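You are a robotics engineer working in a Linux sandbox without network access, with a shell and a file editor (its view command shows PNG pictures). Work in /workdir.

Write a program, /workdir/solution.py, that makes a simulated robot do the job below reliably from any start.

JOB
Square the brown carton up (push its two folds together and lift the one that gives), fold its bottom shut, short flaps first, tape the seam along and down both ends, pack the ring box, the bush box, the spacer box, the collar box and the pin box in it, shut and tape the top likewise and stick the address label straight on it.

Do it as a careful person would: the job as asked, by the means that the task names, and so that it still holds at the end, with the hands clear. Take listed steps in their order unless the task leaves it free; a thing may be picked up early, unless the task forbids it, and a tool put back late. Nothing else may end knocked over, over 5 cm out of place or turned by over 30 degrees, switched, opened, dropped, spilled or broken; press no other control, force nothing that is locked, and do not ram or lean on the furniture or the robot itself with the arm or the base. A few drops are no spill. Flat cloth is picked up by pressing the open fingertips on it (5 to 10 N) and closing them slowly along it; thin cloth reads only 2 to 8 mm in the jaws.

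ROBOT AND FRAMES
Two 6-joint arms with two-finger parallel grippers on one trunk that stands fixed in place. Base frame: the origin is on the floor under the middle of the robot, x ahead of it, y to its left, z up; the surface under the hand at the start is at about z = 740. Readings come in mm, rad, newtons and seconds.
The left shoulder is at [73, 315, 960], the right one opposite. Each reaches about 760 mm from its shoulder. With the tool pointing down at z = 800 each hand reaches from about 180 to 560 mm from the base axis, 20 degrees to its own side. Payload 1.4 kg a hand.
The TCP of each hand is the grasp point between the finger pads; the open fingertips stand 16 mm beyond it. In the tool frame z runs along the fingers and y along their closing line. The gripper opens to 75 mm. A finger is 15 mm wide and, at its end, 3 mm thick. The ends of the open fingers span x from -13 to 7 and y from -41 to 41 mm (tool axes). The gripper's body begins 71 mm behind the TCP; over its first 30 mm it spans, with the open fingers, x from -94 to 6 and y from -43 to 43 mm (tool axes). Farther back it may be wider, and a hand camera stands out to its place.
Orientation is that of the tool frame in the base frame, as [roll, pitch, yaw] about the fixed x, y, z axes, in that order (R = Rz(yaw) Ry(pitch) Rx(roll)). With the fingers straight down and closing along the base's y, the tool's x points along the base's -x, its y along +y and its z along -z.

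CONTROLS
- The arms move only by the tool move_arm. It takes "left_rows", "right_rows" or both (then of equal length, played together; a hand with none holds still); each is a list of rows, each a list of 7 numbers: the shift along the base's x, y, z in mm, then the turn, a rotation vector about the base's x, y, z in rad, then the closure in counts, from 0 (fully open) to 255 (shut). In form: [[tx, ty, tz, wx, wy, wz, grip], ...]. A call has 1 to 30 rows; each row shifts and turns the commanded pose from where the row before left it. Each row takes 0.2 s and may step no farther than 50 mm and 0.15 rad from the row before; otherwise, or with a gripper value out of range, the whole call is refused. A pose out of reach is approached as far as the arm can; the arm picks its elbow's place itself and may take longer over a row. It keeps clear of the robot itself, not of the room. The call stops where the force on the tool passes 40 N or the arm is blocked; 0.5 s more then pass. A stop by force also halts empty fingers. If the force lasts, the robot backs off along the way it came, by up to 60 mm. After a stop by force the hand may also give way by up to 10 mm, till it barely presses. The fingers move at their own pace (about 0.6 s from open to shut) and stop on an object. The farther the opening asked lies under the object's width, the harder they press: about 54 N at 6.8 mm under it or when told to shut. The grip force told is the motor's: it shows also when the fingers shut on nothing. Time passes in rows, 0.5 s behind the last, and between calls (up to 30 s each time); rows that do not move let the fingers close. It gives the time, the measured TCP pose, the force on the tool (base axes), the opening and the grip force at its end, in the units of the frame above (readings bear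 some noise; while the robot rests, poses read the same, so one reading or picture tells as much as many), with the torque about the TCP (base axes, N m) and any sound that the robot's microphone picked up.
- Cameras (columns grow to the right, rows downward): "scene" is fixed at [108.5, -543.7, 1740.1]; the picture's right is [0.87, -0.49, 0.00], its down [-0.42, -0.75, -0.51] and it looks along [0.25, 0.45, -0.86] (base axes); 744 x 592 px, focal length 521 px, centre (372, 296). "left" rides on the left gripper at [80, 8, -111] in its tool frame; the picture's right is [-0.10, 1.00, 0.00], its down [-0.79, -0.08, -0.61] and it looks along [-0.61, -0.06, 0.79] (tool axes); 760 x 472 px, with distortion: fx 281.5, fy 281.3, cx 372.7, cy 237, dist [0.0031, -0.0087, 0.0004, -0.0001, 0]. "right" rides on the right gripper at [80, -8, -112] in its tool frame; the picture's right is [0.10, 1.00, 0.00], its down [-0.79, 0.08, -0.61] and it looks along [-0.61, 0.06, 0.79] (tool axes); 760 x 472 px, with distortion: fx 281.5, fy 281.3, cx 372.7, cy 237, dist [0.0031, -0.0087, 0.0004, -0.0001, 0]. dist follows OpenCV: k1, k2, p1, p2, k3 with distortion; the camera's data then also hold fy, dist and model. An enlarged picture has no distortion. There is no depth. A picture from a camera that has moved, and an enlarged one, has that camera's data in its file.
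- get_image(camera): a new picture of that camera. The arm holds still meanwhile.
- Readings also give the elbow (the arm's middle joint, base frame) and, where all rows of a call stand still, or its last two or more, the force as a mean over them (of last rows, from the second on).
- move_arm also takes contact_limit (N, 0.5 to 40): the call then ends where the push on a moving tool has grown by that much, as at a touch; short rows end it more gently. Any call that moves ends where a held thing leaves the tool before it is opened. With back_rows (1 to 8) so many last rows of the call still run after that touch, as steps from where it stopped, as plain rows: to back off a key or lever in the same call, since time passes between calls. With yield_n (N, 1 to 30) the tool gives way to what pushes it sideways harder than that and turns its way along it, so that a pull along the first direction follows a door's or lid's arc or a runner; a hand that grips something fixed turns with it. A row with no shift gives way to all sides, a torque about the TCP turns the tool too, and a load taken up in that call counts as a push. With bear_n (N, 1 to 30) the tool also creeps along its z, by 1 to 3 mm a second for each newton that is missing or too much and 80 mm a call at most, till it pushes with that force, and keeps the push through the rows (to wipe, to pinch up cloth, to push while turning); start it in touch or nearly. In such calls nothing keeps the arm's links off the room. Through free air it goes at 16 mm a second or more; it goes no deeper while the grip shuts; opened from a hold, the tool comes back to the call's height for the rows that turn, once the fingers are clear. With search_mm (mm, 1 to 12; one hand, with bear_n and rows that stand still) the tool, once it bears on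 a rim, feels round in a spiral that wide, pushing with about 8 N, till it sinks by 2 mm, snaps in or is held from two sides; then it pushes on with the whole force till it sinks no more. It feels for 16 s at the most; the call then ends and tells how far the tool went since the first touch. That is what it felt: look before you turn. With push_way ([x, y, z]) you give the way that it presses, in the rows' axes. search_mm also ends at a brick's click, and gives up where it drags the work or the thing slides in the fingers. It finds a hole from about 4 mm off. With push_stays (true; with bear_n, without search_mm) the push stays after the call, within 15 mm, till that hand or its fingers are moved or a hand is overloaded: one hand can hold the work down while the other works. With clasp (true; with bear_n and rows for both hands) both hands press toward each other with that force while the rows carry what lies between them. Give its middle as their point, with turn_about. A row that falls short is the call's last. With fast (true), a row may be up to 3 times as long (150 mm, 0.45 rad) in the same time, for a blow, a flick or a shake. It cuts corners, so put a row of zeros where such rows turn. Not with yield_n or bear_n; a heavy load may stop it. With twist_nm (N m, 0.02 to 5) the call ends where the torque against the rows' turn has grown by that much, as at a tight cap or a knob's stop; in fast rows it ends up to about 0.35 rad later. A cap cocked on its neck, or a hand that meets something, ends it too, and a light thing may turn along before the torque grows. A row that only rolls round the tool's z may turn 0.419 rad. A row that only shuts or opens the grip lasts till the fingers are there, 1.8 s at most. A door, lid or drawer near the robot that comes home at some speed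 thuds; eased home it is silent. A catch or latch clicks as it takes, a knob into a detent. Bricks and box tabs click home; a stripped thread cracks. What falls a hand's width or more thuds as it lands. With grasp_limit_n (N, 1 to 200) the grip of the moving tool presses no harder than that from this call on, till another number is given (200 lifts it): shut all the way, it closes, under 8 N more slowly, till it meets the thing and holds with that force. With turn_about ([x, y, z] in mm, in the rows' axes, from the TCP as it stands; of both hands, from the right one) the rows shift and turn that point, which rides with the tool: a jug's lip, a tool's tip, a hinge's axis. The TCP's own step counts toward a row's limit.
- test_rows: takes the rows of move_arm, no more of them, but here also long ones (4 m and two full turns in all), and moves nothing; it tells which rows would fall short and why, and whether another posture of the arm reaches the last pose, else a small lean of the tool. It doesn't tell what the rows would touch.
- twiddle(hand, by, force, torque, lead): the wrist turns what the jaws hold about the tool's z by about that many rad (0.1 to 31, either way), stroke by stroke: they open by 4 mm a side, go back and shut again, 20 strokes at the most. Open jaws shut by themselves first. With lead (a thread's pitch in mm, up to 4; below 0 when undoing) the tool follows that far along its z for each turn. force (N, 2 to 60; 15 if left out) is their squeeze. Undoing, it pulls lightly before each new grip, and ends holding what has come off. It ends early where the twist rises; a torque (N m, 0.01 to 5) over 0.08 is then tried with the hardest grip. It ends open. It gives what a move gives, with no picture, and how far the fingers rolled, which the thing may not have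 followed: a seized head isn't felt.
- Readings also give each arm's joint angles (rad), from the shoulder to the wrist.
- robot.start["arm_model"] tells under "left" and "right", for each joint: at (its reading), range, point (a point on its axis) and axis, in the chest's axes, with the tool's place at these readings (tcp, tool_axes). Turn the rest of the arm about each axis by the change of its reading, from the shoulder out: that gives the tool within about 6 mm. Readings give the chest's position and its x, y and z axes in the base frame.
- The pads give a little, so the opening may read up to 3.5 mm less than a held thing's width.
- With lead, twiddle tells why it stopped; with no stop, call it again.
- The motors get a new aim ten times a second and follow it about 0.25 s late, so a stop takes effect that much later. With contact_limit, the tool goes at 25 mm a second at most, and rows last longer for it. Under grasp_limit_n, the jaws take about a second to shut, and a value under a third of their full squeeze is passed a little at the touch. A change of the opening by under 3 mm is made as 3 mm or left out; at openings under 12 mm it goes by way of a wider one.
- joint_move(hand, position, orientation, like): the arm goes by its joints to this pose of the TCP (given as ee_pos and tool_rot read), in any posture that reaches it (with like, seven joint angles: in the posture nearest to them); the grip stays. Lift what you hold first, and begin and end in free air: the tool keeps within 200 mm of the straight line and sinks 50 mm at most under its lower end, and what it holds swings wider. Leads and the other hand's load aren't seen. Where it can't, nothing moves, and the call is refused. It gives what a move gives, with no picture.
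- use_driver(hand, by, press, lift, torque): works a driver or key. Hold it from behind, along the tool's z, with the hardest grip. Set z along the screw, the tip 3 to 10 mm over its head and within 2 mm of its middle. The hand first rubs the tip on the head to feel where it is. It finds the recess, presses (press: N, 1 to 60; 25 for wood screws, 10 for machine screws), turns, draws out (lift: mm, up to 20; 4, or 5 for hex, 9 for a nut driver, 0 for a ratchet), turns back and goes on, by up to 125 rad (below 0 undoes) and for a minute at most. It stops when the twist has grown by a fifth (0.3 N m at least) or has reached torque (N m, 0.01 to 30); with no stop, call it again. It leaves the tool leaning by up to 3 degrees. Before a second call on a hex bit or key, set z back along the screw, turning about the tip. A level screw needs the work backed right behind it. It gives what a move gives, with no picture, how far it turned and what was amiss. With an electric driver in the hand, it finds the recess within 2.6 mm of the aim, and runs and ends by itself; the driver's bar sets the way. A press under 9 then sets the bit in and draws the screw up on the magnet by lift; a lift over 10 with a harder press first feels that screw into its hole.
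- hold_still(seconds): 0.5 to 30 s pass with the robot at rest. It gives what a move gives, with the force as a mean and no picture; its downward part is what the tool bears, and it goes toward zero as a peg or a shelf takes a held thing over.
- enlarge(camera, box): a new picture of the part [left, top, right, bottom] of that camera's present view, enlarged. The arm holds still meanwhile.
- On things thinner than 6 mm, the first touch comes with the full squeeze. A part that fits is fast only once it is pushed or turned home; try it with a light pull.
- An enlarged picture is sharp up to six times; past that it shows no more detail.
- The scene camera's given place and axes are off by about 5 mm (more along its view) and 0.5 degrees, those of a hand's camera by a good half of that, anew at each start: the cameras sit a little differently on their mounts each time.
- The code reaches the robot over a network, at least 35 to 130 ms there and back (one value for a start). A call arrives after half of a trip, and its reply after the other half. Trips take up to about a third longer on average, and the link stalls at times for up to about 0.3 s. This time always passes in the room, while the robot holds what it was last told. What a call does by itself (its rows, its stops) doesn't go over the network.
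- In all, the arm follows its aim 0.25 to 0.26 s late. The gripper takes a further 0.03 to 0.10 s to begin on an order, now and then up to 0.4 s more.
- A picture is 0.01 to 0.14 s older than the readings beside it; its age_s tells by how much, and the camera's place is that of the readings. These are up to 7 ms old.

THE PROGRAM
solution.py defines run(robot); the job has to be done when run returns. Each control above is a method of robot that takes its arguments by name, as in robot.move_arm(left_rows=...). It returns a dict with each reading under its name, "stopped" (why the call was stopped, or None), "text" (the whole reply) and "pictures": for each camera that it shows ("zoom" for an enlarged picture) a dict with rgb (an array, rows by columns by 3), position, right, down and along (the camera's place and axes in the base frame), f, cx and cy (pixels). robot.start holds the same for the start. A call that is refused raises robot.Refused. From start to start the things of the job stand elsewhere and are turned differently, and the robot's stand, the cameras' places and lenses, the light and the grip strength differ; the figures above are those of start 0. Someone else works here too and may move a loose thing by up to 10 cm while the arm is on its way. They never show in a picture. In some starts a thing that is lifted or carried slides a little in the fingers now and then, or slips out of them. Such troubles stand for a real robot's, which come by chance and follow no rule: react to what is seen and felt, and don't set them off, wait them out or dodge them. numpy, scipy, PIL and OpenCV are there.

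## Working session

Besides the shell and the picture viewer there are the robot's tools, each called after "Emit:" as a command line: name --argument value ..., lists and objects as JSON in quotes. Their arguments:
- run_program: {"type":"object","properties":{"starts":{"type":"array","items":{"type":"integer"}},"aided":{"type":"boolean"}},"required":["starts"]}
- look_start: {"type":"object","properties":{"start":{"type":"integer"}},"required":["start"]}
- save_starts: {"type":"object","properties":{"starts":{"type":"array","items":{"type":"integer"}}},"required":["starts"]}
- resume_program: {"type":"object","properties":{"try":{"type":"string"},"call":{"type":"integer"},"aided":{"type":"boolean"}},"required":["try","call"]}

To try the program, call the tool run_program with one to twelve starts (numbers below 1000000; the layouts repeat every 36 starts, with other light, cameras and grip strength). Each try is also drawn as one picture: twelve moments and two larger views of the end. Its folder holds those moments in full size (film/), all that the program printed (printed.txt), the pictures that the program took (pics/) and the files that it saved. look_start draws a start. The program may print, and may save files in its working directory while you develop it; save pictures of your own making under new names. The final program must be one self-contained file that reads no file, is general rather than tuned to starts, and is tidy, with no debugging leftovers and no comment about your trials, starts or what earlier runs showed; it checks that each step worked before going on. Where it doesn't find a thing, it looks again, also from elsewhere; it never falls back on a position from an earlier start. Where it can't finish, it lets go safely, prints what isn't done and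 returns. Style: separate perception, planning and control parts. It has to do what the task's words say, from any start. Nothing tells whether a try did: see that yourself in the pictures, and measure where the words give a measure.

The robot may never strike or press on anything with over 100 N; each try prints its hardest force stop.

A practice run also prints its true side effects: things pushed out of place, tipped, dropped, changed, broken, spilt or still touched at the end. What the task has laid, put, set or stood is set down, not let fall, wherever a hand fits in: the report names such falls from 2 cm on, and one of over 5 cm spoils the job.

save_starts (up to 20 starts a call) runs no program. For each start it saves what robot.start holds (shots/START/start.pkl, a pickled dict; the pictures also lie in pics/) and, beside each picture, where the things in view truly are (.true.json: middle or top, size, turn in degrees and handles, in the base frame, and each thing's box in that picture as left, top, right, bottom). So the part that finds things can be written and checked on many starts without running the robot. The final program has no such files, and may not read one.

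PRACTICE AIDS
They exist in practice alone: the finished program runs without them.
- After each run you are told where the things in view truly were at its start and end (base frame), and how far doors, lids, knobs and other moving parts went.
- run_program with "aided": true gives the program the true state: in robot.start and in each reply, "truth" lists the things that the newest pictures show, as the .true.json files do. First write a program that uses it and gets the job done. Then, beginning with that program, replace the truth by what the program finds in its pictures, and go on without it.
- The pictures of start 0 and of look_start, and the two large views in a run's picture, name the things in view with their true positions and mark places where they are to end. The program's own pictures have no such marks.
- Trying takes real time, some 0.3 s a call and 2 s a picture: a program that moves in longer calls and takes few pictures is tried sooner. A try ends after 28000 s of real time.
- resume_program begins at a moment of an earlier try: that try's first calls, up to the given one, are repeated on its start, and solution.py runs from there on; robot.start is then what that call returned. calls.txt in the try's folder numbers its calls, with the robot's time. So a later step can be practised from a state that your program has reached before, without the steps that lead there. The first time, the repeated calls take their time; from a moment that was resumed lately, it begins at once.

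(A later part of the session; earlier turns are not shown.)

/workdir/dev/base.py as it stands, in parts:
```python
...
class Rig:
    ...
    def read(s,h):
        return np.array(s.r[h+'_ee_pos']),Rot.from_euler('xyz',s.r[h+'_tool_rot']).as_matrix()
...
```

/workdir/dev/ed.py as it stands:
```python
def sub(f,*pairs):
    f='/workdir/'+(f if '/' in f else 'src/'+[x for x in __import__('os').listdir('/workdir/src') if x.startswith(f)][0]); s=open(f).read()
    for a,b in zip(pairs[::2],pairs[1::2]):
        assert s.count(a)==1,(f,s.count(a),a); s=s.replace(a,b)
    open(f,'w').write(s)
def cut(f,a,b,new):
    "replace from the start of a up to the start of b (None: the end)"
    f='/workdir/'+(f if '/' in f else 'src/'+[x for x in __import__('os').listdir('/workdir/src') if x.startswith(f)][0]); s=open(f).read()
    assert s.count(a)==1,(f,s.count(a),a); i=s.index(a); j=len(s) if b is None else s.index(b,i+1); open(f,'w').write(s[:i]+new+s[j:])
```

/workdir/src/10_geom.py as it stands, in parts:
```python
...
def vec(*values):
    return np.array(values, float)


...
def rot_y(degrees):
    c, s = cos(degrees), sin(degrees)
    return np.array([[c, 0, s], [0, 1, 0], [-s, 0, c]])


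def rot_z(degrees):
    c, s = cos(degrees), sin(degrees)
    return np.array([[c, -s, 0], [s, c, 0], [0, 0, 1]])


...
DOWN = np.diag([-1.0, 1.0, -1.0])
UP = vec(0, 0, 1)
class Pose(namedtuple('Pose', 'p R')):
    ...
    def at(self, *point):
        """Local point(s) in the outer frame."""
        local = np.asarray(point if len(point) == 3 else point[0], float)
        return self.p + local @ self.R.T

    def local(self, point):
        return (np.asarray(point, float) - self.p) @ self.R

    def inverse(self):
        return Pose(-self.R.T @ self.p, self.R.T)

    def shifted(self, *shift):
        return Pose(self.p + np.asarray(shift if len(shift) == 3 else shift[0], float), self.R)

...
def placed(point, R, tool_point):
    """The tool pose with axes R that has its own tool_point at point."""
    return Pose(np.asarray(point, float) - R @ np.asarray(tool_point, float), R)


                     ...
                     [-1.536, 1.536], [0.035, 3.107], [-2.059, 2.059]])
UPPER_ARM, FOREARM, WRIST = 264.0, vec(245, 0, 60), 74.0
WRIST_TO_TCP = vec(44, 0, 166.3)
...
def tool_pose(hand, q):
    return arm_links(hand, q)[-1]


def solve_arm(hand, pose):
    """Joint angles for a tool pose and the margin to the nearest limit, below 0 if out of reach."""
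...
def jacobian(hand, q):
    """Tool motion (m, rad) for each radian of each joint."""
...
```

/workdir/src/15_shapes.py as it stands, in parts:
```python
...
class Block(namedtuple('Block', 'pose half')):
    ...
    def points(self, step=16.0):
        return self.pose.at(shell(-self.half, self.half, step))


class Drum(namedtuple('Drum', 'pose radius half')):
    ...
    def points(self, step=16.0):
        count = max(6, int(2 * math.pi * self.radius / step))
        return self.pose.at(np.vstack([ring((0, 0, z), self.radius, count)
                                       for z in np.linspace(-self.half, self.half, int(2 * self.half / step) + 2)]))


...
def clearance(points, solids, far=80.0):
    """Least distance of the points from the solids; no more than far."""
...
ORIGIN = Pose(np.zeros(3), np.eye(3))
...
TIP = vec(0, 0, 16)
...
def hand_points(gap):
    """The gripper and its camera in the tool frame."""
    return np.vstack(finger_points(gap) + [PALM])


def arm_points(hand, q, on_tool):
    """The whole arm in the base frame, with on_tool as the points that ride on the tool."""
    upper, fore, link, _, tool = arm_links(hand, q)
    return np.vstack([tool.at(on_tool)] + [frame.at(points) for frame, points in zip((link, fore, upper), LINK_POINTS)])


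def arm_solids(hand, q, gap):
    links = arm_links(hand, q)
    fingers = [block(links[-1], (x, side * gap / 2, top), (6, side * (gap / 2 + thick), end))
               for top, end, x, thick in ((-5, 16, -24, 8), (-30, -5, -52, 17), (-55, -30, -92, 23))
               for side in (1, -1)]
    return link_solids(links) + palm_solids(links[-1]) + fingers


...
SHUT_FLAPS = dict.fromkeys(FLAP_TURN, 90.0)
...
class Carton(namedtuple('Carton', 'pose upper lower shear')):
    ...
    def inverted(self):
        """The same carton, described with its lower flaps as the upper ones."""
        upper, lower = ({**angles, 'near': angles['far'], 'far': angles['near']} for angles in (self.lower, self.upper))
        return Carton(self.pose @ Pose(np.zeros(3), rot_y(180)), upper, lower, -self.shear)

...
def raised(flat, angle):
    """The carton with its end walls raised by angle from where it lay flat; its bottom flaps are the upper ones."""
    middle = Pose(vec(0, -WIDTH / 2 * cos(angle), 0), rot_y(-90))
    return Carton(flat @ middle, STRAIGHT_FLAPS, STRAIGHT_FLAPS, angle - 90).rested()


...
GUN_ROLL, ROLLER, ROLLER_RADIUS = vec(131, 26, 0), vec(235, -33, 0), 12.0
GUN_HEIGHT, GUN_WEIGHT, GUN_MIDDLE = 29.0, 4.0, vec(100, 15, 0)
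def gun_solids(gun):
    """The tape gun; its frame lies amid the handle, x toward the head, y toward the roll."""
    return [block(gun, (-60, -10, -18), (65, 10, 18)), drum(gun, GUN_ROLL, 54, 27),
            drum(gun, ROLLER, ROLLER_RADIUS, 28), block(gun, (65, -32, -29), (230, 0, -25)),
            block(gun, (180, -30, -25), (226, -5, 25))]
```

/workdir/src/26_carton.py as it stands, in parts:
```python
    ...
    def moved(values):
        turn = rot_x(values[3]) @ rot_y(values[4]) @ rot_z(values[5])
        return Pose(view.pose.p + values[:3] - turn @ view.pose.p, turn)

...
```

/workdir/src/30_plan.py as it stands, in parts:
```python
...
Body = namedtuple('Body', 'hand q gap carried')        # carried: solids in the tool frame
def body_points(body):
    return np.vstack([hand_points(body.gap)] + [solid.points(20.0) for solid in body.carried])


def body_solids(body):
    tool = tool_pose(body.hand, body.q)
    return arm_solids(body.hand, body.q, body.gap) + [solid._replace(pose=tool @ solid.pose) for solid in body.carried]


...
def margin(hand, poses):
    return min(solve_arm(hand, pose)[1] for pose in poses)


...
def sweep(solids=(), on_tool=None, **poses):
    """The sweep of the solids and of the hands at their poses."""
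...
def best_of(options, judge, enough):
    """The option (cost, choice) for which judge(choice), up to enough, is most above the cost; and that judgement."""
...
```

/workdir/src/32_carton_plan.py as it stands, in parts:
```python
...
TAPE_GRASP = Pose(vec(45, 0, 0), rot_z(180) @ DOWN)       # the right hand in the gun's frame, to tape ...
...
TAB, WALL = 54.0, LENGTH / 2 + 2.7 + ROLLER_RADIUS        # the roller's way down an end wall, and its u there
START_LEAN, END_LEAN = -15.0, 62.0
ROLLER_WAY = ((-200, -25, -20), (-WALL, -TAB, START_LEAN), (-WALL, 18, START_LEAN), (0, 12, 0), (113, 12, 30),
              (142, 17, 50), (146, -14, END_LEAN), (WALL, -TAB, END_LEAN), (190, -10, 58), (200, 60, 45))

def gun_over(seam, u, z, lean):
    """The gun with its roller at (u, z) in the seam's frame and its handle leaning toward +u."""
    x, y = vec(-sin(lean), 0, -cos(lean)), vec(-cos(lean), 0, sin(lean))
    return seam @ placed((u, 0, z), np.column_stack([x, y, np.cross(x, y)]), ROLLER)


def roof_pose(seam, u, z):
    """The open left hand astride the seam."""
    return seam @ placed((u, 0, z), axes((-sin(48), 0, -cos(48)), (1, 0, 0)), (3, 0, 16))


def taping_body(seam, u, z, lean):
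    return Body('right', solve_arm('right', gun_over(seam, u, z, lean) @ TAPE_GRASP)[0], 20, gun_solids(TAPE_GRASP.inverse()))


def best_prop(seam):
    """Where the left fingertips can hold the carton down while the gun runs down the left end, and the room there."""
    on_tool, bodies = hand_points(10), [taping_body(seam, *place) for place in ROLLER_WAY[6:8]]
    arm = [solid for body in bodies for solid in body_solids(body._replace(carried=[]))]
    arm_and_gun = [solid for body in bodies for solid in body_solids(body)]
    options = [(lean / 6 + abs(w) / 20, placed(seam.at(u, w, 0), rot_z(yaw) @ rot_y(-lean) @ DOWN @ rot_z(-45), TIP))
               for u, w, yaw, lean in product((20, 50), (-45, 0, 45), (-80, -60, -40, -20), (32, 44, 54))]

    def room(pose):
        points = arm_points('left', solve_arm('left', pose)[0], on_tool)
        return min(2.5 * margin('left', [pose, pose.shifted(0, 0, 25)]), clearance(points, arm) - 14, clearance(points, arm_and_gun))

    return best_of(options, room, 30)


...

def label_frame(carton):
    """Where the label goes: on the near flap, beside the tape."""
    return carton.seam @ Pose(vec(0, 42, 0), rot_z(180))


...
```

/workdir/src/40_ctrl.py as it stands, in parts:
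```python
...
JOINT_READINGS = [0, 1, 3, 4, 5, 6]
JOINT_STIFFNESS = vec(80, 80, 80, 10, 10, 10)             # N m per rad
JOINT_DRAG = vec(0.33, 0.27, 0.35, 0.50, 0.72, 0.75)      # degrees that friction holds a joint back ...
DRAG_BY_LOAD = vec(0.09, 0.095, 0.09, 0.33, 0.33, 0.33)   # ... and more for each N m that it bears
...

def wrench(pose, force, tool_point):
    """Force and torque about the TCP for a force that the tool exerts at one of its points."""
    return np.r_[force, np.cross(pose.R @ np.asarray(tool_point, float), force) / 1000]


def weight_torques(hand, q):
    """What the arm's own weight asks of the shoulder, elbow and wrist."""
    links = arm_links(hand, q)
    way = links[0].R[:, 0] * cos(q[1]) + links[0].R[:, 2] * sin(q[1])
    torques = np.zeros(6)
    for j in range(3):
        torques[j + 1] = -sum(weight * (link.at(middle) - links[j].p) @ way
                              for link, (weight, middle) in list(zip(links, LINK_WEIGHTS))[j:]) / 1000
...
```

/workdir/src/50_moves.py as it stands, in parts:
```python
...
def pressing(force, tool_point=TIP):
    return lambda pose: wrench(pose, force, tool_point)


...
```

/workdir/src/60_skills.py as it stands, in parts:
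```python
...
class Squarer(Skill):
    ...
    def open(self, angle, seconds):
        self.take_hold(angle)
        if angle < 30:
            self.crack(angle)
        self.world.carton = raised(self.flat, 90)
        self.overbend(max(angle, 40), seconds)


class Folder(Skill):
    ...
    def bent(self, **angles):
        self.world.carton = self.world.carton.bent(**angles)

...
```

View /workdir/view/a.png

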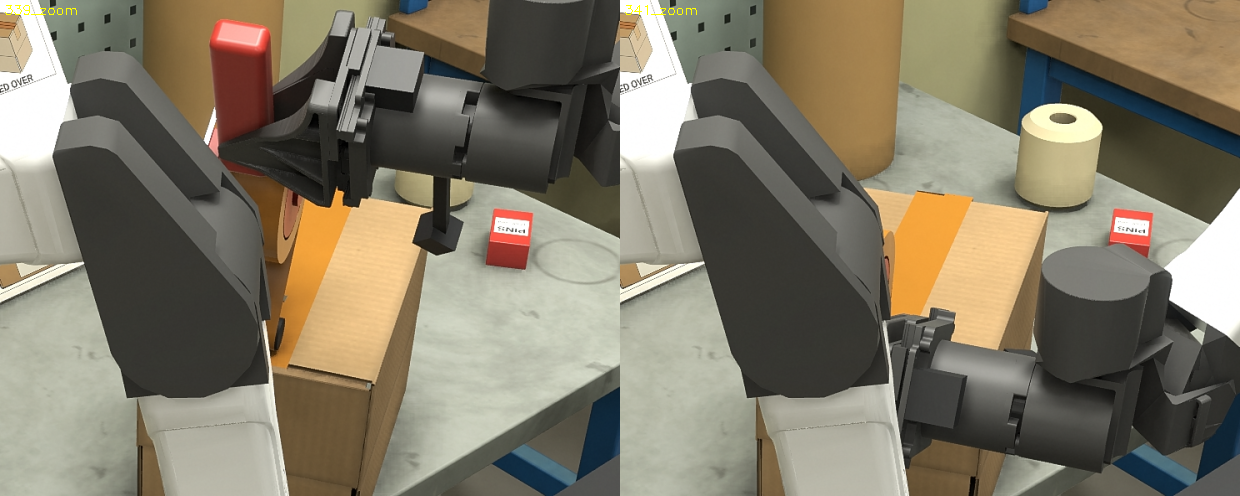

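Emit:
resume_program --try "071_start1" --call 258 --aided true

```text
start 1: the program ran to its end; ended at 478 s after 26 calls; force stops 0; side effects: order carton back bottom is still touched; order carton front bottom is still touched; order gun is still touched; order gun does not stay where it was left; picture: runs/072_start1/film.png
truly, at the start (base frame, mm): brown carton middle [441.0, 65.0, 742.0], turned -90.0 degrees; ring box middle [463.0, 315.0, 760.0], turned 2.0 degrees; brown carton inside top [397.0, 65.0, 828.0], turned -90.0 degrees; bush box middle [372.0, 427.0, 757.0], turned 162.0 degrees; spacer box middle [546.0, 300.0, 755.0], turned 70.0 degrees; collar box middle [467.0, 410.0, 756.0], turned 5.0 degrees; pin box middle [531.0, -488.0, 754.0], turned 36.0 degrees; address label middle [664.0, 286.0, 815.0], turned -88.0 degrees; brown carton back bottom flap middle [347.0, -105.0, 752.0], turned to 0.0 degrees (shut 90.0, open 0.0); brown carton front bottom flap middle [347.0, 65.0, 742.0], turned to 0.0 degrees (shut 90.0, open 0.0); brown carton right bottom flap middle [350.0, -140.0, 745.0], turned to -0.0 degrees (shut 90.0, open 0.0); brown carton left bottom flap middle [352.0, 100.0, 749.0], turned to 0.0 degrees (shut 90.0, open 0.0); brown carton back wall middle [440.0, -105.0, 752.0], turned to 178.0 degrees (shut 90.0, open 0.0); brown carton left wall middle [441.0, 100.0, 749.0], turned to 2.0 degrees (shut 90.0, open 0.0); brown carton back top flap middle [534.0, -106.0, 752.0], turned to 0.0 degrees (shut 90.0, open 0.0); brown carton front top flap middle [535.0, 64.0, 742.0], turned to 0.0 degrees (shut 90.0, open 0.0)
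truly, at the end (base frame, mm): brown carton middle [375.0, -137.0, 876.0], turned -60.0 degrees; ring box middle [376.0, 533.0, 760.0], turned 1.0 degrees; brown carton inside top [450.0, -94.0, 921.0], turned -60.0 degrees; bush box middle [372.0, 427.0, 757.0], turned 162.0 degrees; spacer box middle [546.0, 300.0, 755.0], turned 70.0 degrees; collar box middle [467.0, 410.0, 756.0], turned 5.0 degrees; pin box middle [531.0, -488.0, 754.0], turned 36.0 degrees; address label middle [664.0, 286.0, 815.0], turned -88.0 degrees; brown carton back bottom flap middle [486.0, -67.0, 928.0], turned to 89.4 degrees (shut 90.0, open 0.0); brown carton front bottom flap middle [413.0, -116.0, 927.0], turned to 89.7 degrees (shut 90.0, open 0.0); red tape gun middle [563.0, -283.0, 991.0], turned 123.0 degrees; brown carton right bottom flap middle [488.0, -160.0, 921.0], turned to 93.6 degrees (shut 90.0, open 0.0); brown carton left bottom flap middle [411.0, -23.0, 921.0], turned to 92.9 degrees (shut 90.0, open 0.0); brown carton back wall middle [523.0, -46.0, 876.0], turned to 88.4 degrees (shut 90.0, open 0.0); brown carton right wall middle [511.0, -197.0, 876.0], turned to 91.6 degrees (shut 90.0, open 0.0); brown carton left wall middle [388.0, 14.0, 876.0], turned to 91.6 degrees (shut 90.0, open 0.0)
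truly, parts that move: brown carton back bottom flap turns from 90 (shut) to 0 (open) degrees: 0 at the start, -1.5 to 90.4 on the way, 89.4 at the end; brown carton front bottom flap turns from 90 (shut) to 0 (open) degrees: 0 at the start, -1.3 to 90.4 on the way, 89.7 at the end; brown carton right bottom flap turns from 90 (shut) to 0 (open) degrees: -0 at the start, -0 to 93.9 on the way, 93.6 at the end; brown carton left bottom flap turns from 90 (shut) to 0 (open) degrees: 0 at the start, 0 to 93.4 on the way, 92.9 at the end; brown carton back wall turns from 90 (shut) to 0 (open) degrees: 178 at the start, 88.3 to 178 on the way, 88.4 at the end; brown carton left wall turns from 90 (shut) to 0 (open) degrees: 2 at the start, 2 to 92.1 on the way, 91.6 at the end; brown carton back top flap turns from 90 (shut) to 0 (open) degrees: 0 at the start, -0.1 to 2.9 on the way, 0.4 at the end; brown carton front top flap turns from 90 (shut) to 0 (open) degrees: 0 at the start, 0 to 1.9 on the way, 1.6 at the end
^^^
  File "solution.py", line 3104, in extra
    roll(P,2,F,pose,cp); T.anchor(0,-WALL); u0=None
    ~~~~^^^^^^^^^^^^^^^
  File "solution.py", line 3098, in roll
    job.mover.move(35,push={'right':pressing(T.seam.R@vec(push,0,0),T.grasp.inverse().at(ROLLER)),'left':pressing(T.seam.R@vec(-cp*push,0,-F))},rest=rest,right=T.hand(*place),left=pose)
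    ~~~~~~~~~~~~~~^^^^^^^^^^^^^^^^^^^^^^^^^^^^^^^^^^^^^^^^^^^^^^^^^^^^^^^^^^^^^^^^^^^^^^^^^^^^^^^^^^^^^^^^^^^^^^^^^^^^^^^^^^^^^^^^^^^^^^^^^^^^^^^^^^^^^^^^^^^^^^^^^^^^^^^^^^^^^^^^^^^^^^^
  File "solution.py", line 2049, in move
    self.check(self.rig.move(*arguments, **routes))
    ~~~~~~~~~~^^^^^^^^^^^^^^^^^^^^^^^^^^^^^^^^^^^^^
  File "solution.py", line 2053, in check
    raise Stopped(self.rig.stopped)
<run_path>.Stopped: stopped in row 5 (left hand): the arm was blocked (hand on something outside); the commanded pose is now the measured one
```

```bash
cd /workdir; cut -c1-220 runs/072_start1/trace.txt
```

```text
 258     0s > pick right lean 0 gap 50 [ 409.6 -424.9  769. ]/-89  4.0 [ 425.8 -524.7  769. ]
 265   447s    gap 21.8
 265   447s > hold_flaps
 274   466s    roll (-160, -54.0, -15.0)  [-159.5    0.6  -56.9]
 275   467s config 14 0 (array([ 43.7,  31.9,  82.3,  19.1,  78.4, -10.6]), 59.63045641449958)
 277   470s   push 3 [-134.8   -0.8  -55. ] [ 1.1 -1.4 13. ] [0.2 3.1 0.1]
 278   471s   push 4 [-135.    -0.4  -55.6] [ 0.3 -2.3 14.5] [0.2 3.1 0.1]
 279   472s   push 5 [-134.2   -0.6  -55.6] [-0.1 -0.8 13. ] [0.2 3.1 0.1]
 280   473s   push 6 [-132.7   -1.3  -55.2] [ 0.4 -1.9 12.4] [0.2 3.1 0.1]
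 281   475s   push 7 [-132.3   -0.8  -56. ] [ 0.8 -0.6 12.3] [0.2 2.7 1.1]
 282   476s   push 8 [-118.5    6.   -57.7] [-0.1 -0.8 12.6] [0.2 2.5 1.1]
 283   476s       # b[80.7 16.3 -1. ] l[ -3.6 137.6  -1.6] r[  -7.7 -106.6   -0.8] bb=90 fb=90 lb=93 rb=94 bw=88 lw=92 rw=92 L [-2.5  0.2  6.7] R [  16.  -207.7  117.4]
 283   476s config 22 0 (array([ 43.7,  31.9,  82.3,  19.1,  78.4, -10.6]), 59.63045641449958)
 284   478s   !! stopped stopped in row 5 (left hand): the arm was blocked (hand on something outside); the commanded pose is now the measured one ('left', array([ 2.1, -2.2,  3.6]), array([-0.5, -1.7,  4.3])) ('right', 
 284   478s PRINT ^^^
  File "solution.py", line 3104, in extra
    roll(P,2,F,pose,cp); T.anchor(0,-WALL); u0=None
    ~~~~^^^^^^^^^^^^^^^
  File "solution.py", line 3098, in roll
    job.mover.move(35,push={'right':pressing(T.seam.R@vec(push,0,0),T.grasp.inverse().at(ROLLER)),'left':pressing(T.seam.R@vec(-cp*push,0,-F))},rest=rest,right=T.hand(*place),left=pose)
    ~~~~~~~~~~~~~~^^^^^^^^^^^^^^^^^^^^^^^^^^^^^^^^^^^^^^^^^^^^^^^^^^^^^^^^^^^^^^^^^^^^^^^^^^^^^^^^^^^^^^^^^^^^^^^^^^^^^^^^^^^^^^^^^^^^^^^^^^^^^^^^^^^^^^^^^^^^^^^^^^^^^^^^^^^^^^^^^^^^^^^
  File "solution.py", line 2049, in move
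    self.check(self.rig.move(*arguments, **routes))
    ~~~~~~~~~~^^^^^^^^^^^^^^^^^^^^^^^^^^^^^^^^^^^^^
  File "solution.py", line 2053, in check
    raise Stopped(self.rig.stopped)
<run_path>.Stopped: stopped in row 5 (left hand): the arm was blocked (hand on something outside); the commanded pose is now the measured one
```

```bash
cd /workdir; sed -n 110,217p src/34_table_plan.py; sed -n 150,248p src/15_shapes.py
```

```text
                                                           for height in (0, HOVER + 15)])


def best_gun_rest(world, busy):
    """Where the gun can lie out of the way such that the hand can take it either way."""
    fixtures, boxes = world.fixtures(), list(world.boxes.values())
    options = [(abs(x - 340) / 60 + abs(y + 380) / 80 + abs(yaw + 82) / 10, flat_pose(x, y, yaw, TABLE + GUN_HEIGHT))
               for x, y, yaw in product(range(230, 460, 20), range(-460, -290, 20), range(-110, -49, 10))]

    def room(gun):
        solids = gun_solids(gun)
        least = min(on_table(world.table, gun.at(np.array([(60, 0, 0), GUN_ROLL, (150, -20, 0)]))).min() - 15, clearance(busy, solids))
        if least < 0:
            return least - 20
        taken = gun_sweep(gun)
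        return min(least, taken.room(fixtures), 25) - 2 * (clearance(taken.points, boxes) < 20)

    gun, worth = best_of(options, room, 25)
    if worth < -5:
        raise Trouble('no free place for the tape gun')
    return gun


def best_place(world, wanted, spans, carton, *works):
    """The place (x, y, yaw) near the wanted one where the carton stands on the table and each work(place) has room."""
    fixtures = world.fixtures()

    def room(place):
        low = np.vstack([panel.corners for panel in carton.moved(place).solids()])
        least = on_table(world.table, place + 0.8 * (low[low[:, 2] < TABLE + 5] - place)).min()
        for work in works:
            least = min(least, work(place).room(fixtures)) if least > -10 else least
        return least

    return best_of([(norm(np.multiply(step, (1, 1, 4))) / 12, np.add(wanted, step)) for step in product(*spans)], room, 22)[0]


def place_clear_of(world, gun):
    """The nearest place for the carton that leaves room to lay the gun down."""
    carton, solids = world.carton, world.solids('carton')
    needed = sweep(gun_solids(gun), hand_points(50), right=[(gun @ CARRY_GRASP).backed(height) for height in (0, HOVER)]).points

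    def room(place):
        least = clearance(needed, carton.moved(place).solids())
        if least < 0 or norm(place - carton.place) < 1:
            return least
        return min(least, carry_sweep(carton, slide_path(carton, place), SLIDE_SPOT, solids).room(solids))

    steps = product((-20, 0, 20), (0, 30, 50, 70, 90), (0, -10, -20))
    return best_of([(norm(step) / 12, carton.place + step) for step in steps], room, 18)[0]


def low_points(sweeps):
    """The sweeps' points near the table, thinned out."""
    points = np.vstack([step.points for step in sweeps])
    points = points[points[:, 2] < TABLE + 90]
    return points[np.unique(np.rint(points / 12), axis=0, return_index=True)[1]]


class Layout:
    """Where each step is done with the carton, and the space that the steps take."""

    def __init__(self, world):
        near = (range(-80, 61, 20), range(-75, 26, 25), (0,))
        turned = (range(-60, 61, 20), range(-50, 51, 25), range(-12, 7, 6))
        fixtures, flat, lying = world.fixtures(), flat_frame(world.carton), raised(ORIGIN, 90)
        standing = lying.moved(lying.place, 90)
        closed = standing.bent(**SHUT_FLAPS)
        tipped = closed.moved(closed.place, 90)
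        upright = tipped.moved(tipped.place, 90).inverted()
        full = upright.bent(**SHUT_FLAPS)
        taken = []

        def carried(carton, start, make_path, spot):
            return lambda place: carry_sweep(carton.moved(start), make_path(carton.moved(start), place), spot, fixtures)

        def choose(wanted, spans, carton, *works):
            place = best_place(world, wanted, spans, carton, *works)
            taken.extend(work(place) for work in works)
            return place

        def packing(place):
            return spreading_sweep(upright.moved(place)) | folding_sweep(upright.moved(place), -68)

        self.squaring = choose((410, 15, 0), near, lying, lambda place: squaring_sweep(flat_pose(*place)),
                               lambda place: sweep([flat_solids(frame)[0] for frame in drag_path(flat, flat_pose(*place), fixtures)[3:]]))
        self.folding = choose((400, 0, 0), near, standing, lambda place: folding_sweep(standing.moved(place)),
                              carried(lying, self.squaring, tumble_path, STAND_SPOT))
        self.bottom = choose((445, -100, 32), turned, closed, lambda place: taping_sweep(closed.moved(place)),
                             carried(closed, self.folding, slide_path, SLIDE_SPOT))
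        self.tipping = choose((420, 0, 0), (near[0], near[1], (0, 12, 24)), tipped, carried(closed, self.bottom, tumble_path, TIP_SPOT))
        self.packing = choose((390, 0, 0), near, upright, packing, carried(tipped, self.tipping, tumble_path, TIP_SPOT))
        self.top = choose((445, -90, 32), turned, full, lambda place: taping_sweep(full.moved(place)) | labelling_sweep(full.moved(place)),
                          carried(full, self.packing, slide_path, SLIDE_SPOT))
        self.open_carton = upright.moved(self.packing).bent(left=-66, right=-66)
        taken.append(sweep([flat_solids(frame)[0] for frame in drag_path(flat, flat_pose(*self.squaring), fixtures)]))
        self.gun_rest = best_gun_rest(world, low_points(taken))
        self.busy = low_points(taken + [gun_sweep(self.gun_rest)])
        self.verdicts = {}

    def misplaced(self, name, world):
        """Whether a box lies in the way, or where it could not be packed from."""
        box = world.boxes[name]
        key = (name, *box.pose.p)
        if key not in self.verdicts:
            self.verdicts[key] = (box.distance(self.busy).min() < BERTH - 4
                                  or not best_packing(name, box, self.open_carton, world.fixtures())[0])
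        return self.verdicts[key]
FLAP_TURN = {'far': 0, 'left': 90, 'near': 180, 'right': 270}
SHUT_FLAPS = dict.fromkeys(FLAP_TURN, 90.0)
STRAIGHT_FLAPS = dict.fromkeys(FLAP_TURN, 0.0)
FLAT = 2.0      # how far the end walls are raised while the carton lies flat


class Carton(namedtuple('Carton', 'pose upper lower shear')):
    """The opened carton. Its frame lies amid the walls: x across, y along, z toward the upper flaps.

    A flap's angle is 0 in line with its wall and 90 when shut; shear is how far the walls are from square."""

    def panels(self):
        """Walls and flaps by name."""
        out = {}
        for name, turn in FLAP_TURN.items():
            if name in ENDS:
                wall, half = Pose(rot_z(turn) @ vec(LENGTH / 2 + 0.8, 0, 0), rot_z(turn + self.shear)), WIDTH / 2
            else:
                wall, half = Pose(rot_z(turn + self.shear) @ vec(WIDTH / 2 + 0.8, 0, 0), rot_z(turn)), LENGTH / 2
            wall = self.pose @ wall
            out[name] = block(wall, (-CARD / 2, -half - 1, -DEPTH / 2), (CARD / 2, half + 1, DEPTH / 2))
            hinge = DEPTH / 2 - (CARD if name in ENDS else 0)
            for end, way, angles in (('upper', 1, self.upper), ('lower', -1, self.lower)):
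                flap = wall @ Pose(vec(0, 0, way * hinge), rot_y(-way * angles[name]))
                out[end + ' ' + name] = block(flap, (-CARD / 2, 2 - half, 0), (CARD / 2, half - 2, way * FLAP))
        return out

    def solids(self):
        return list(self.panels().values())

    def at(self, pose):
        return self._replace(pose=pose)

    def bent(self, **angles):
        return self._replace(upper={**self.upper, **angles})

    def rested(self):
        """The same carton with its lowest point on the table."""
        low = min(panel.pose.p[2] - np.abs(panel.pose.R[2]) @ panel.half for panel in self.solids())
        return self.at(self.pose.shifted(0, 0, TABLE - low))

    @property
    def place(self):
        """Where it stands: x, y and the yaw of its length from the base's y."""
        return vec(*self.pose.p[:2], deg(math.atan2(-self.pose.R[0, 1], self.pose.R[1, 1])))

    def moved(self, place, tilt=0.0):
        """The same carton at another place, tipped forward about its length by tilt."""
        turn = rot_z(place[2]) @ rot_y(tilt) @ rot_z(-self.place[2])
        return self.at(Pose(vec(*place[:2], TABLE), turn @ self.pose.R)).rested()

    def inverted(self):
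        """The same carton, described with its lower flaps as the upper ones."""
        upper, lower = ({**angles, 'near': angles['far'], 'far': angles['near']} for angles in (self.lower, self.upper))
        return Carton(self.pose @ Pose(np.zeros(3), rot_y(180)), upper, lower, -self.shear)

    @property
    def rim(self):
        """The frame at the hinges of the upper short flaps."""
        return Pose(self.pose.at(0, 0, DEPTH / 2 - CARD), self.pose.R)

    @property
    def seam(self):
        """The frame on the shut upper flaps, x along the seam toward the left."""
        return Pose(self.pose.at(0, 0, DEPTH / 2 + CARD / 2), self.pose.R @ rot_z(90))


def raised(flat, angle):
    """The carton with its end walls raised by angle from where it lay flat; its bottom flaps are the upper ones."""
    middle = Pose(vec(0, -WIDTH / 2 * cos(angle), 0), rot_y(-90))
    return Carton(flat @ middle, STRAIGHT_FLAPS, STRAIGHT_FLAPS, angle - 90).rested()


def flat_frame(carton):
    """The frame of the wall that a lying carton rests on."""
    return flat_pose(*carton.place) @ Pose(vec(0, -WIDTH / 2 * sin(carton.shear), 0), np.eye(3))


def flat_solids(flat):
    """The flat carton; its frame lies amid the long wall on the table, y toward the left."""
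    return [block(flat, (-137, -290, 0), (137, 121, 9))]


LABEL_HALF, LABEL_HEIGHT = vec(57, 38, 0.2), TABLE + 75


def feeder_solids(label):
    return [block(label, (-35, -60, -75), (86, 60, 0)), block(label, (-57, -38, -1), (57, 38, 1))]


GUN_ROLL, ROLLER, ROLLER_RADIUS = vec(131, 26, 0), vec(235, -33, 0), 12.0
GUN_HEIGHT, GUN_WEIGHT, GUN_MIDDLE = 29.0, 4.0, vec(100, 15, 0)


def gun_solids(gun):
    """The tape gun; its frame lies amid the handle, x toward the head, y toward the roll."""
    return [block(gun, (-60, -10, -18), (65, 10, 18)), drum(gun, GUN_ROLL, 54, 27),
            drum(gun, ROLLER, ROLLER_RADIUS, 28), block(gun, (65, -32, -29), (230, 0, -25)),
            block(gun, (180, -30, -25), (226, -5, 25))]
```

```bash
cd /workdir; cat > /tmp/a.py <<'E'
exec(open('/workdir/dev/lib.py').read())
lying=raised(ORIGIN,90); closed=lying.moved(lying.place,90).bent(**SHUT_FLAPS); t=closed.moved(closed.place,90); full=t.moved(t.place,90).inverted().bent(**SHUT_FLAPS)
def loaded(h,pose,w):
    q,m=solve_arm(h,pose); c=q+np.degrees(jacobian(h,q).T@w/JOINT_STIFFNESS); return q,c,min(m,solve_arm(h,tool_pose(h,c))[1])
hp=hand_points(10); GI=TAPE_GRASP.inverse()
def study(carton,place,F=15,top=1):
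    seam=carton.moved(vec(*place)).seam; A=[];B=[]
    mr=margin('right',[gun_over(seam,*p)@TAPE_GRASP for p in ROLLER_WAY])
    if mr<3: return print(place,'right',round(mr))
    for pl in ROLLER_WAY[6:8]:
        g=gun_over(seam,*pl)@TAPE_GRASP
        for P in (0,6):
            qr,cr,_=loaded('right',g,pressing(seam.R@vec(-P,0,0),GI.at(ROLLER))(g)+wrench(g,4*UP,GI.at(GUN_MIDDLE)))
            B+=arm_solids('right',cr,20)
        A+=body_solids(Body('right',qr,20,gun_solids(GI)))
    out=[]
    for u,w,yaw,lean in product((-20,20,60,95),(-60,-20,20,60),(-80,-50,-20,10),(25,35,45,55)):
        pose=placed(seam.at(u,w,0),rot_z(yaw)@rot_y(-lean)@DOWN@rot_z(-45),TIP)
        q,c,m=loaded('left',pose,pressing(-F*UP)(pose)); m=min(m,margin('left',[pose.shifted(0,0,25)]))
        if m<4: continue
        a=clearance(arm_points('left',q,hp),A)
        if a<15: continue
        out.append((min(clearance(arm_points('left',x,hp),B) for x in (c,q)),a,m,u,w,yaw,lean))
    out.sort(reverse=True); print(place,'mr %.0f'%mr,*[np.round(o).astype(int) for o in out[:top]])
import sys
for x,y,a in product((425,465),(-150,-100),(20,32,44)): study(closed,(x,y,a),top=2)
E
time python3 /tmp/a.py
```

```text
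(425, -150, 20) mr 29
(425, -150, 32) mr 24 [ 17  30  45  20  20 -20  45] [ 15  22  49  20 -20 -20  45]
(425, -150, 44) mr 19 [ 75  34  48  20 -60 -80  55] [ 68  34  50  60 -60 -80  55]
(425, -100, 20) mr 27
(425, -100, 32) mr 29 [ 19  30  48  20  20 -20  45] [ 15  22  53  20 -20 -20  45]
(425, -100, 44) mr 22 [ 58  31  46  60 -60 -80  55] [ 58  29  45  95 -60 -80  55]
(465, -150, 20) mr 32
(465, -150, 32) mr 24 [  8  17  44  20  20 -50  45] [  4  22  39  20 -20 -20  45]
(465, -150, 44) mr 19 [ 68  34  49  60 -60 -80  55] [ 63  30  27  60 -60 -80  45]
(465, -100, 20) mr 32
(465, -100, 32) mr 29 [ 13  22  53  20 -20 -20  45] [  7  23  52  20  20 -20  45]
(465, -100, 44) mr 22 [ 55  29  44  95 -60 -80  55] [ 46  24  46  95 -60 -80  45]
real	0m7.800s
user	0m7.865s
sys	0m0.072s
```

```bash
cd /workdir; sed -i '/^for x,y,a in product/d' /tmp/a.py; sed -i 's/product((-20,20,60,95),(-60,-20,20,60),(-80,-50,-20,10),(25,35,45,55))/product((-20,20,60,95),(-60,-30,0,40),(-95,-80,-65,-50,-20),(35,45))/' /tmp/a.py; cat >> /tmp/a.py <<'E'
for c in (closed,full):
  for x,y,a in product((410,445),(-170,-130,-90),(38,44,50,56)):
    study(c,(x,y,a),top=1)
E
time python3 /tmp/a.py
```

```text
(410, -170, 38) mr 19 [ 66  31  39  95 -60 -95  45]
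(410, -170, 44) mr 18 [ 80  54  26  60 -60 -95  45]
(410, -170, 50) mr 10 [ 80  80   6  20 -60 -95  45]
(410, -170, 56) right 3
(410, -130, 38) mr 22 [ 43  24  37  95 -60 -95  45]
(410, -130, 44) mr 20 [ 78  35  39  95 -60 -95  45]
(410, -130, 50) mr 18 [ 80  57  38  60 -60 -95  45]
(410, -130, 56) mr 11 [ 80  80  22  20 -60 -95  45]
(410, -90, 38) mr 26 [ 13  19  53  20 -30 -20  45]
(410, -90, 44) mr 22 [ 55  15  37  95 -60 -95  45]
(410, -90, 50) mr 20 [ 80  39  39  95 -60 -95  45]
(410, -90, 56) mr 18 [ 80  80  32  20 -60 -95  45]
(445, -170, 38) mr 20 [ 53  22  21  95 -60 -95  45]
(445, -170, 44) mr 18 [ 80  35  27  95 -60 -95  45]
(445, -170, 50) mr 11 [ 80  57  12  60 -60 -95  45]
(445, -170, 56) right 3
(445, -130, 38) mr 22 [ 34  18  30  95 -60 -95  45]
(445, -130, 44) mr 20 [ 67  31  33  95 -60 -95  45]
(445, -130, 50) mr 18 [ 80  39  35  95 -60 -95  45]
(445, -130, 56) mr 11 [ 80  68   5  20 -30 -95  45]
(445, -90, 38) mr 26 [ 17  19  56  20 -30 -20  45]
(445, -90, 44) mr 23 [ 46  24  48  95 -60 -80  45]
(445, -90, 50) mr 20 [ 73  37  33  95 -60 -95  45]
(445, -90, 56) mr 18 [ 80  62  38  20 -60 -80  45]
(410, -170, 38) right -6
(410, -170, 44) right -13
(410, -170, 50) right -22
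(410, -170, 56) right -34
(410, -130, 38) right 1
(410, -130, 44) right -5
(410, -130, 50) right -12
(410, -130, 56) right -21
(410, -90, 38) mr 8 [ 32  31  46  95 -60 -95  45]
(410, -90, 44) right 2
(410, -90, 50) right -5
(410, -90, 56) right -12
(445, -170, 38) right -5
(445, -170, 44) right -13
(445, -170, 50) right -21
(445, -170, 56) right -34
(445, -130, 38) right 2
(445, -130, 44) right -5
(445, -130, 50) right -12
(445, -130, 56) right -21
(445, -90, 38) mr 8 [ 28  31  46  95 -60 -95  45]
(445, -90, 44) right 2
(445, -90, 50) right -5
(445, -90, 56) right -12
real	0m12.077s
user	0m12.242s
sys	0m0.036s
```

```bash
cd /workdir; sed -i '/^for c in (closed/,$d' /tmp/a.py; cat >> /tmp/a.py <<'E'
for x,y,a in product((400,445),(-100,-70,-40,-10),(26,32,38,44,50)):
    study(full,(x,y,a),F=9,top=1)
seam=full.moved(vec(425,-90,44)).seam
for p in ROLLER_WAY: print(p,*solve_arm('right',gun_over(seam,*p)@TAPE_GRASP))
E
time python3 /tmp/a.py
```

```text
(400, -100, 26) mr 17 [ 19  25  55  20 -60 -20  45]
(400, -100, 32) mr 12 [ 32  43  42  20  40 -20  35]
(400, -100, 38) mr 6 [ 40  31  47  95 -60 -95  45]
(400, -100, 44) right 0
(400, -100, 50) right -6
(400, -70, 26) mr 18 [  4  18  41  95 -60 -95  35]
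(400, -70, 32) mr 17 [ 23  33  46  20  40 -20  45]
(400, -70, 38) mr 11 [ 24  30  44  20  40 -20  35]
(400, -70, 44) mr 5 [ 46  24  52  95 -60 -80  45]
(400, -70, 50) right -1
(400, -40, 26) mr 18
(400, -40, 32) mr 20 [  7  20  53  20 -60 -20  45]
(400, -40, 38) mr 16 [ 10  20  48  20  40 -20  45]
(400, -40, 44) mr 10 [ 15  17  49  20 -30 -20  45]
(400, -40, 50) mr 4 [ 57  18  51  95 -60 -80  45]
(400, -10, 26) mr 18
(400, -10, 32) mr 20
(400, -10, 38) mr 21
(400, -10, 44) mr 15
(400, -10, 50) mr 9
(445, -100, 26) mr 18 [ 10  22  41  95 -60 -95  45]
(445, -100, 32) mr 12 [ 30  22  58  20 -60 -20  45]
(445, -100, 38) mr 7 [ 37  31  46  95 -60 -95  45]
(445, -100, 44) right 0
(445, -100, 50) right -6
(445, -70, 26) mr 22 [  7  22  39  95 -60 -95  45]
(445, -70, 32) mr 17 [ 28  21  61  20 -60 -20  45]
(445, -70, 38) mr 11 [ 31  19  61  20 -60 -20  45]
(445, -70, 44) mr 5 [ 46  24  51  95 -60 -80  45]
(445, -70, 50) right -1
(445, -40, 26) mr 22
(445, -40, 32) mr 22 [ -4  16  61  20   0 -50  45]
(445, -40, 38) mr 16 [ 24  36  51  20  40 -20  35]
(445, -40, 44) mr 10 [ 29  24  49  95 -60 -80  45]
(445, -40, 50) mr 4 [ 49  28  50  95 -60 -80  45]
(445, -10, 26) mr 22
(445, -10, 32) mr 24
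(445, -10, 38) mr 21 [ 14  19  50  20  40 -20  45]
(445, -10, 44) mr 15 [ 11  17  53  20 -30 -20  45]
(445, -10, 50) mr 9 [ 26  20  48  95 -60 -80  45]
(-200, -25, -20) [-15.6  40.3  95.2 -45.6  30.4  20. ] 28.345125288672854
(-134.7, -54.0, -15.0) [ -9.7  31.1 117.6 -58.6  36.3  15. ] 29.377834691131753
(-134.7, 18, -15.0) [ -9.7  21.4 112.2 -43.6  36.3  15. ] 34.29479812254697
(0, 12, 0) [ 14.8  -6.9 142.1 -45.1  60.8   0. ] 32.9015188848924
(113, 12, 30) [ 66.2  -8.4 147.3 -48.9 112.2 -30. ] 27.635247586723494
(142, 17, 50) [ 83.2   9.7 140.5 -60.2 129.2 -50. ] 27.80181226846028
(146, -14, 62.0) [ 88.1  28.3 137.6 -75.8 134.1 -62. ] 12.183019408485222
(134.7, -54.0, 62.0) [ 86.7  37.2 139.1 -86.3 132.7 -62. ] 1.7296518374588459
(190, -10, 58) [ 92.   27.8 131.  -68.8 138.  -58. ] 19.163265558096384
(200, 60, 45) [ 88.7   6.5 128.  -44.5 134.7 -45. ] 43.315033924498124
real	0m15.726s
user	0m15.851s
sys	0m0.060s
```

```bash
cd /workdir; cat > /tmp/e.py <<'E'
exec(open('/workdir/dev/ed.py').read())
sub('40',"JOINT_STIFFNESS = vec(80, 80, 80, 10, 10, 10)             # N m per rad\n","",
'''def wrench(pose, force, tool_point):
    """Force and torque about the TCP for a force that the tool exerts at one of its points."""
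    return np.r_[force, np.cross(pose.R @ np.asarray(tool_point, float), force) / 1000]


''','')
sub('10',"UPPER_ARM, FOREARM, WRIST =","JOINT_STIFFNESS = vec(80, 80, 80, 10, 10, 10)       # N m per rad\nUPPER_ARM, FOREARM, WRIST =")
open('/workdir/src/10_geom.py','a').write('''

def wrench(pose, force, tool_point):
    """Force and torque about the TCP for a force that the tool exerts at one of its points."""
    return np.r_[force, np.cross(pose.R @ np.asarray(tool_point, float), force) / 1000]


def strained(hand, pose, force, tool_point):
    """The posture that the soft arm has to be sent to for the tool to exert that force at pose."""
    q = solve_arm(hand, pose)[0]
    return q + np.degrees(jacobian(hand, q).T @ wrench(pose, force, tool_point) / JOINT_STIFFNESS)
''')
cut('32','def best_prop(seam):','def label_frame(','''def best_prop(seam, force):
    """Where the left fingertips can hold the carton down while the gun runs down the left end, and the room there.

    The robot keeps the arms apart as they are sent, so the strained postures count too."""
    on_tool, places = hand_points(10), ROLLER_WAY[6:8]
    solids = [solid for place in places for solid in body_solids(taping_body(seam, *place))]
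    sent = [solid for place, push in product(places, (0, ROLLER_PUSH)) for solid in arm_solids(
        'right', strained('right', gun_over(seam, *place) @ TAPE_GRASP, -push * seam.R[:, 0], TAPE_GRASP.local(ROLLER)), 20)]
    options = [(lean / 6 + abs(w) * force / 60, placed(seam.at(u, w, 0), rot_z(yaw) @ rot_y(-lean) @ DOWN @ rot_z(-45), TIP))
               for u, w, yaw, lean in product((20, 60, 95), (-60, -30, 0, 30), (-95, -75, -20), (35, 45))]

    def room(pose):
        least = min(2.5 * margin('left', [pose, pose.shifted(0, 0, 25)]), clearance(arm_points('left', solve_arm('left', pose)[0], on_tool), solids))
        return min(least, clearance(arm_points('left', strained('left', pose, -force * UP, TIP), on_tool), sent) - 10) if least > 0 else least

    return best_of(options, room, 28)


def taping_sweep(carton, prop):
    seam = carton.seam
    out = (sweep(carton.solids(), hand_points(72), left=[roof_pose(seam, 0, z) for z in (0, 90)])
           | sweep(on_tool=body_points(taping_body(seam, *ROLLER_WAY[0])), right=[gun_over(seam, *place) @ TAPE_GRASP for place in ROLLER_WAY]))
    return out._replace(spare=min(out.spare, best_prop(seam, prop)[1])) if out.spare > 0 else out


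''')
sub('32',"START_LEAN, END_LEAN = -15.0, 62.0\n","START_LEAN, END_LEAN = -15.0, 62.0\nROLLER_PUSH, EMPTY_PROP, FULL_PROP = 6.0, 16.0, 8.0       # newtons; the empty carton has to be held down harder\n")
sub('34',"(445, -100, 32), turned, closed, lambda place: taping_sweep(closed.moved(place))","(425, -125, 50), turned, closed, lambda place: taping_sweep(closed.moved(place), EMPTY_PROP)",
"(445, -90, 32), turned, full, lambda place: taping_sweep(full.moved(place))","(425, -85, 37), turned, full, lambda place: taping_sweep(full.moved(place), FULL_PROP)")
E
python3 /tmp/e.py; cat > /tmp/a.py <<'E'
exec(open('/workdir/dev/lib.py').read())
lying=raised(ORIGIN,90); closed=lying.moved(lying.place,90).bent(**SHUT_FLAPS); t=closed.moved(closed.place,90); full=t.moved(t.place,90).inverted().bent(**SHUT_FLAPS)
for c,F,P in ((closed,16,product((405,445),(-150,-125,-100),(44,50,56))),(full,8,product((405,445),(-100,-75),(31,37,43)))):
  for p in P:
    k=c.moved(vec(*p)); s=k.seam; t0=time.time(); pr,room=best_prop(s,F)
    print(p,s.local(pr.at(TIP))[:2],pr.R[:,2],'%.0f %.0f  %.2fs'%(room,taping_sweep(k,F).spare,time.time()-t0))
E
python3 /tmp/a.py; cat dev/lay.py
```

```text
(405, -150, 44) [ 60. -30.] [-0.  -0.6 -0.8] 27 27  0.27s
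(405, -150, 50) [20. -0.] [-0.1 -0.7 -0.7] 25 25  0.15s
(405, -150, 56) [20. -0.] [-0.1 -0.7 -0.7] 39 17  0.09s
(405, -125, 44) [ 60. -30.] [-0.1 -0.7 -0.7] 22 22  0.42s
(405, -125, 50) [20. -0.] [-0.1 -0.7 -0.7] 25 25  0.16s
(405, -125, 56) [20. -0.] [-0.1 -0.7 -0.7] 39 30  0.10s
(405, -100, 44) [60.  0.] [-0.1 -0.7 -0.7] 9 9  0.57s
(405, -100, 50) [20. -0.] [-0.1 -0.7 -0.7] 25 25  0.16s
(405, -100, 56) [20. -0.] [-0.  -0.6 -0.8] 31 31  0.02s
(445, -150, 44) [ 60. -60.] [-0.1 -0.7 -0.7] 31 31  0.50s
(445, -150, 50) [60.  0.] [-0.1 -0.7 -0.7] 23 23  0.14s
(445, -150, 56) [60. -0.] [-0.1 -0.7 -0.7] 37 17  0.12s
(445, -125, 44) [ 95. -60.] [-0.1 -0.7 -0.7] 28 28  0.50s
(445, -125, 50) [60.  0.] [-0.1 -0.7 -0.7] 23 23  0.13s
(445, -125, 56) [60. -0.] [-0.1 -0.7 -0.7] 37 30  0.11s
(445, -100, 44) [60.  0.] [-0.1 -0.7 -0.7] 9 9  0.48s
(445, -100, 50) [60.  0.] [-0.1 -0.7 -0.7] 22 22  0.13s
(445, -100, 56) [20. -0.] [-0.1 -0.7 -0.7] 39 39  0.08s
(405, -100, 31) [20.  0.] [ 0.5 -0.2 -0.8] 25 14  0.10s
(405, -100, 37) [ 20. -60.] [ 0.5 -0.2 -0.8] 30 17  0.36s
(405, -100, 43) [ 60. -30.] [-0.  -0.6 -0.8] 31 2  0.19s
(405, -75, 31) [20.  0.] [ 0.5 -0.2 -0.8] 15 -4  0.23s
(405, -75, 37) [ 20. -60.] [ 0.5 -0.2 -0.8] 21 1  0.48s
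(405, -75, 43) [ 20. -60.] [ 0.5 -0.2 -0.8] 29 13  0.39s
(445, -100, 31) [20.  0.] [ 0.5 -0.2 -0.8] 18 18  0.44s
(445, -100, 37) [ 20. -60.] [ 0.5 -0.2 -0.8] 31 19  0.35s
(445, -100, 43) [ 60. -30.] [-0.  -0.6 -0.8] 31 4  0.18s
(445, -75, 31) [20.  0.] [ 0.7 -0.2 -0.7] 10 10  0.44s
(445, -75, 37) [ 20. -60.] [ 0.5 -0.2 -0.8] 26 24  0.46s
(445, -75, 43) [ 60. -30.] [-0.1 -0.7 -0.7] 29 14  0.30s
exec(open('/workdir/dev/lib.py').read())
import json
def layout(s):
    T={}
    for c in ('scene','left','right'):
        t=json.load(open(f'/workdir/shots/{s}/pics/000_{c}.true.json'))
        for x in (t if isinstance(t,list) else t['things']): T[x['name']]=x
    return T
if __name__=='__main__':
  tiles=[]
  for s in range(36):
    T=layout(s); im=np.full((330,620,3),255,np.uint8)
    px=lambda P: np.int32(np.c_[(620-P[:,1])*0.48,(790-P[:,0])*0.48])
    def rect(c,yaw,l,w,col,off=(0,0)):
        K=flat_pose(c[0],c[1],yaw); P=K.at(np.array([[a*l/2+off[0],b*w/2+off[1],0] for a,b in((1,1),(1,-1),(-1,-1),(-1,1))])); cv2.polylines(im,[px(P)],True,col,2)
    for k,t in T.items():
        if k=='brown carton': rect(t['centre'],t['yaw']+90,272,410,(30,90,150),(0,-85)); rect(t['centre'],t['yaw']+90,101,240,(30,90,150))
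        elif 'box' in k: rect(t['centre'],t['yaw'],t['size'][0],t['size'][1],dict(ring=(255,0,0),bush=(0,200,230),spacer=(0,160,0),collar=(130,130,130),pin=(0,0,255))[k.split()[0]])
        elif 'label' in k: rect(t['centre'],t['yaw'],120,140,(0,0,0))
        elif 'gun' in k:
            rect(t['centre'],t['yaw'],125,20,(0,0,200),(-90,-17.5)); K=flat_pose(*t['centre'][:2],t['yaw'])
            cv2.circle(im,tuple(px(K.at(38,8.5,0)[None])[0].tolist()),26,(0,120,255),2); cv2.circle(im,tuple(px(K.at(142,-50,0)[None])[0].tolist()),6,(0,0,0),2)
        elif 'spool' in k or 'pad' in k: rect(t['centre'],t['yaw'],t['size'][0],t['size'][1],(200,200,200))
    dx=T['twine spool']['centre'][0]-560 if 'twine spool' in T else T['delivery note pad']['centre'][0]-480 if 'delivery note pad' in T else None
    dy=T['twine spool']['centre'][1]+520 if 'twine spool' in T else T['delivery note pad']['centre'][1]-520 if 'delivery note pad' in T else None
    if dx is not None:
        cv2.polylines(im,[px(np.array([[210+dx,700],[210+dx,-700]]))],False,(90,90,90),1); cv2.polylines(im,[px(np.array([[650+dx,200+dy],[650+dx,-200+dy]]))],False,(90,90,90),3)
    for y in(300,-300): cv2.circle(im,tuple(px(np.array([[120,y]]))[0].tolist()),6,(0,0,0),-1)
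    cv2.putText(im,f'{s} {dx} {dy}',(5,20),0,0.7,(0,0,0),2); im[-1]=0; im[:,-1]=0; tiles.append(im)
  for k in range(2):
    cv2.imwrite(f'/workdir/view/lay{k}.png',np.vstack([np.hstack(tiles[18*k+3*i:18*k+3*i+3]) for i in range(6)]))
```

```bash
cd /workdir; cat dev/worlds.py; cat dev/t26.py | head -40; ls -t dev | head -12
```

```text
exec(open('/workdir/dev/surv.py').read())
def world_of(s):
    R=unplain(pickle.load(open('/workdir/view/found%d.pkl'%s,'rb'))); T,H=pickle.load(open('/workdir/view/relief%d.pkl'%s,'rb')); W=World()
    W.table=Block(*unplain(T)); W.clutter=[Relief(vec(100,-760,TABLE),8.0,H)]; W.label,W.gun,W.flat=R['F'],R['G'],R['K']
    W.boxes={n:Block(R[n],vec(*BOXES[n][1])/2) for n in BOXES if R[n]}; return W
def layout_of(s,W,fresh=False):
    f='/workdir/view/layout%d.pkl'%s
    if fresh or not os.path.exists(f): pickle.dump(Layout(W),open(f,'wb'))
    return pickle.load(open(f,'rb'))
exec(open('/workdir/dev/worlds.py').read())
for s in map(int,sys.argv[1:]):
    W=world_of(s); L=layout_of(s,W); F=W.fixtures(); t=time.time()
    print(s,'top',L.top,'label',L.labelling,L.taken[-2].spare.round(),round(clearance(L.taken[-2].points,F)),'gun home',round(gun_sweep(W.gun).spare), round(margin('right',[(W.gun@CARRY_GRASP).backed(h) for h in (0,70)])))
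    busy=np.vstack([L.busy,gun_sweep(L.gun_rest).points])
    for n,b in list(W.boxes.items()):
        t=time.time(); d=b.distance(busy).min(); pk=best_packing(n,b,L.open_carton,W.solids('carton','gun',n))
        print('   ',n,b.pose.p[:2].astype(int),int(b.pose.yaw),'busy %.0f'%d,'pack',pk is not None,end=' ')
        if d<12 or pk is None:
            try:
                g,P=best_parking(b,W.table,W.solids(n),busy); print('park',P.p[:2].astype(int),'lean %.0f'%deg(math.acos(-g.hold.R[2,2])),'room %.0f'%grasp_room(g,b.pose,W.solids(n)),end=' ')
                lv=Pose(g.hold.p,g.hold.R); W.boxes[n]=b._replace(pose=flat_pose(*P.p[:2],(P@g.hold.inverse()).yaw,b.pose.p[2])); print('then',best_packing(n,W.boxes[n],L.open_carton,W.solids('carton','gun',n)) is not None,end=' ')
            except Trouble as e: print('TROUBLE',e,end=' ')
        print('%.0fs'%(time.time()-t),flush=True)
x2.py
x1.py
dev.py
cbench.py
zm.py
build.py
ed.py
lib.py
old
t25.py
t26.py
worlds.py
```

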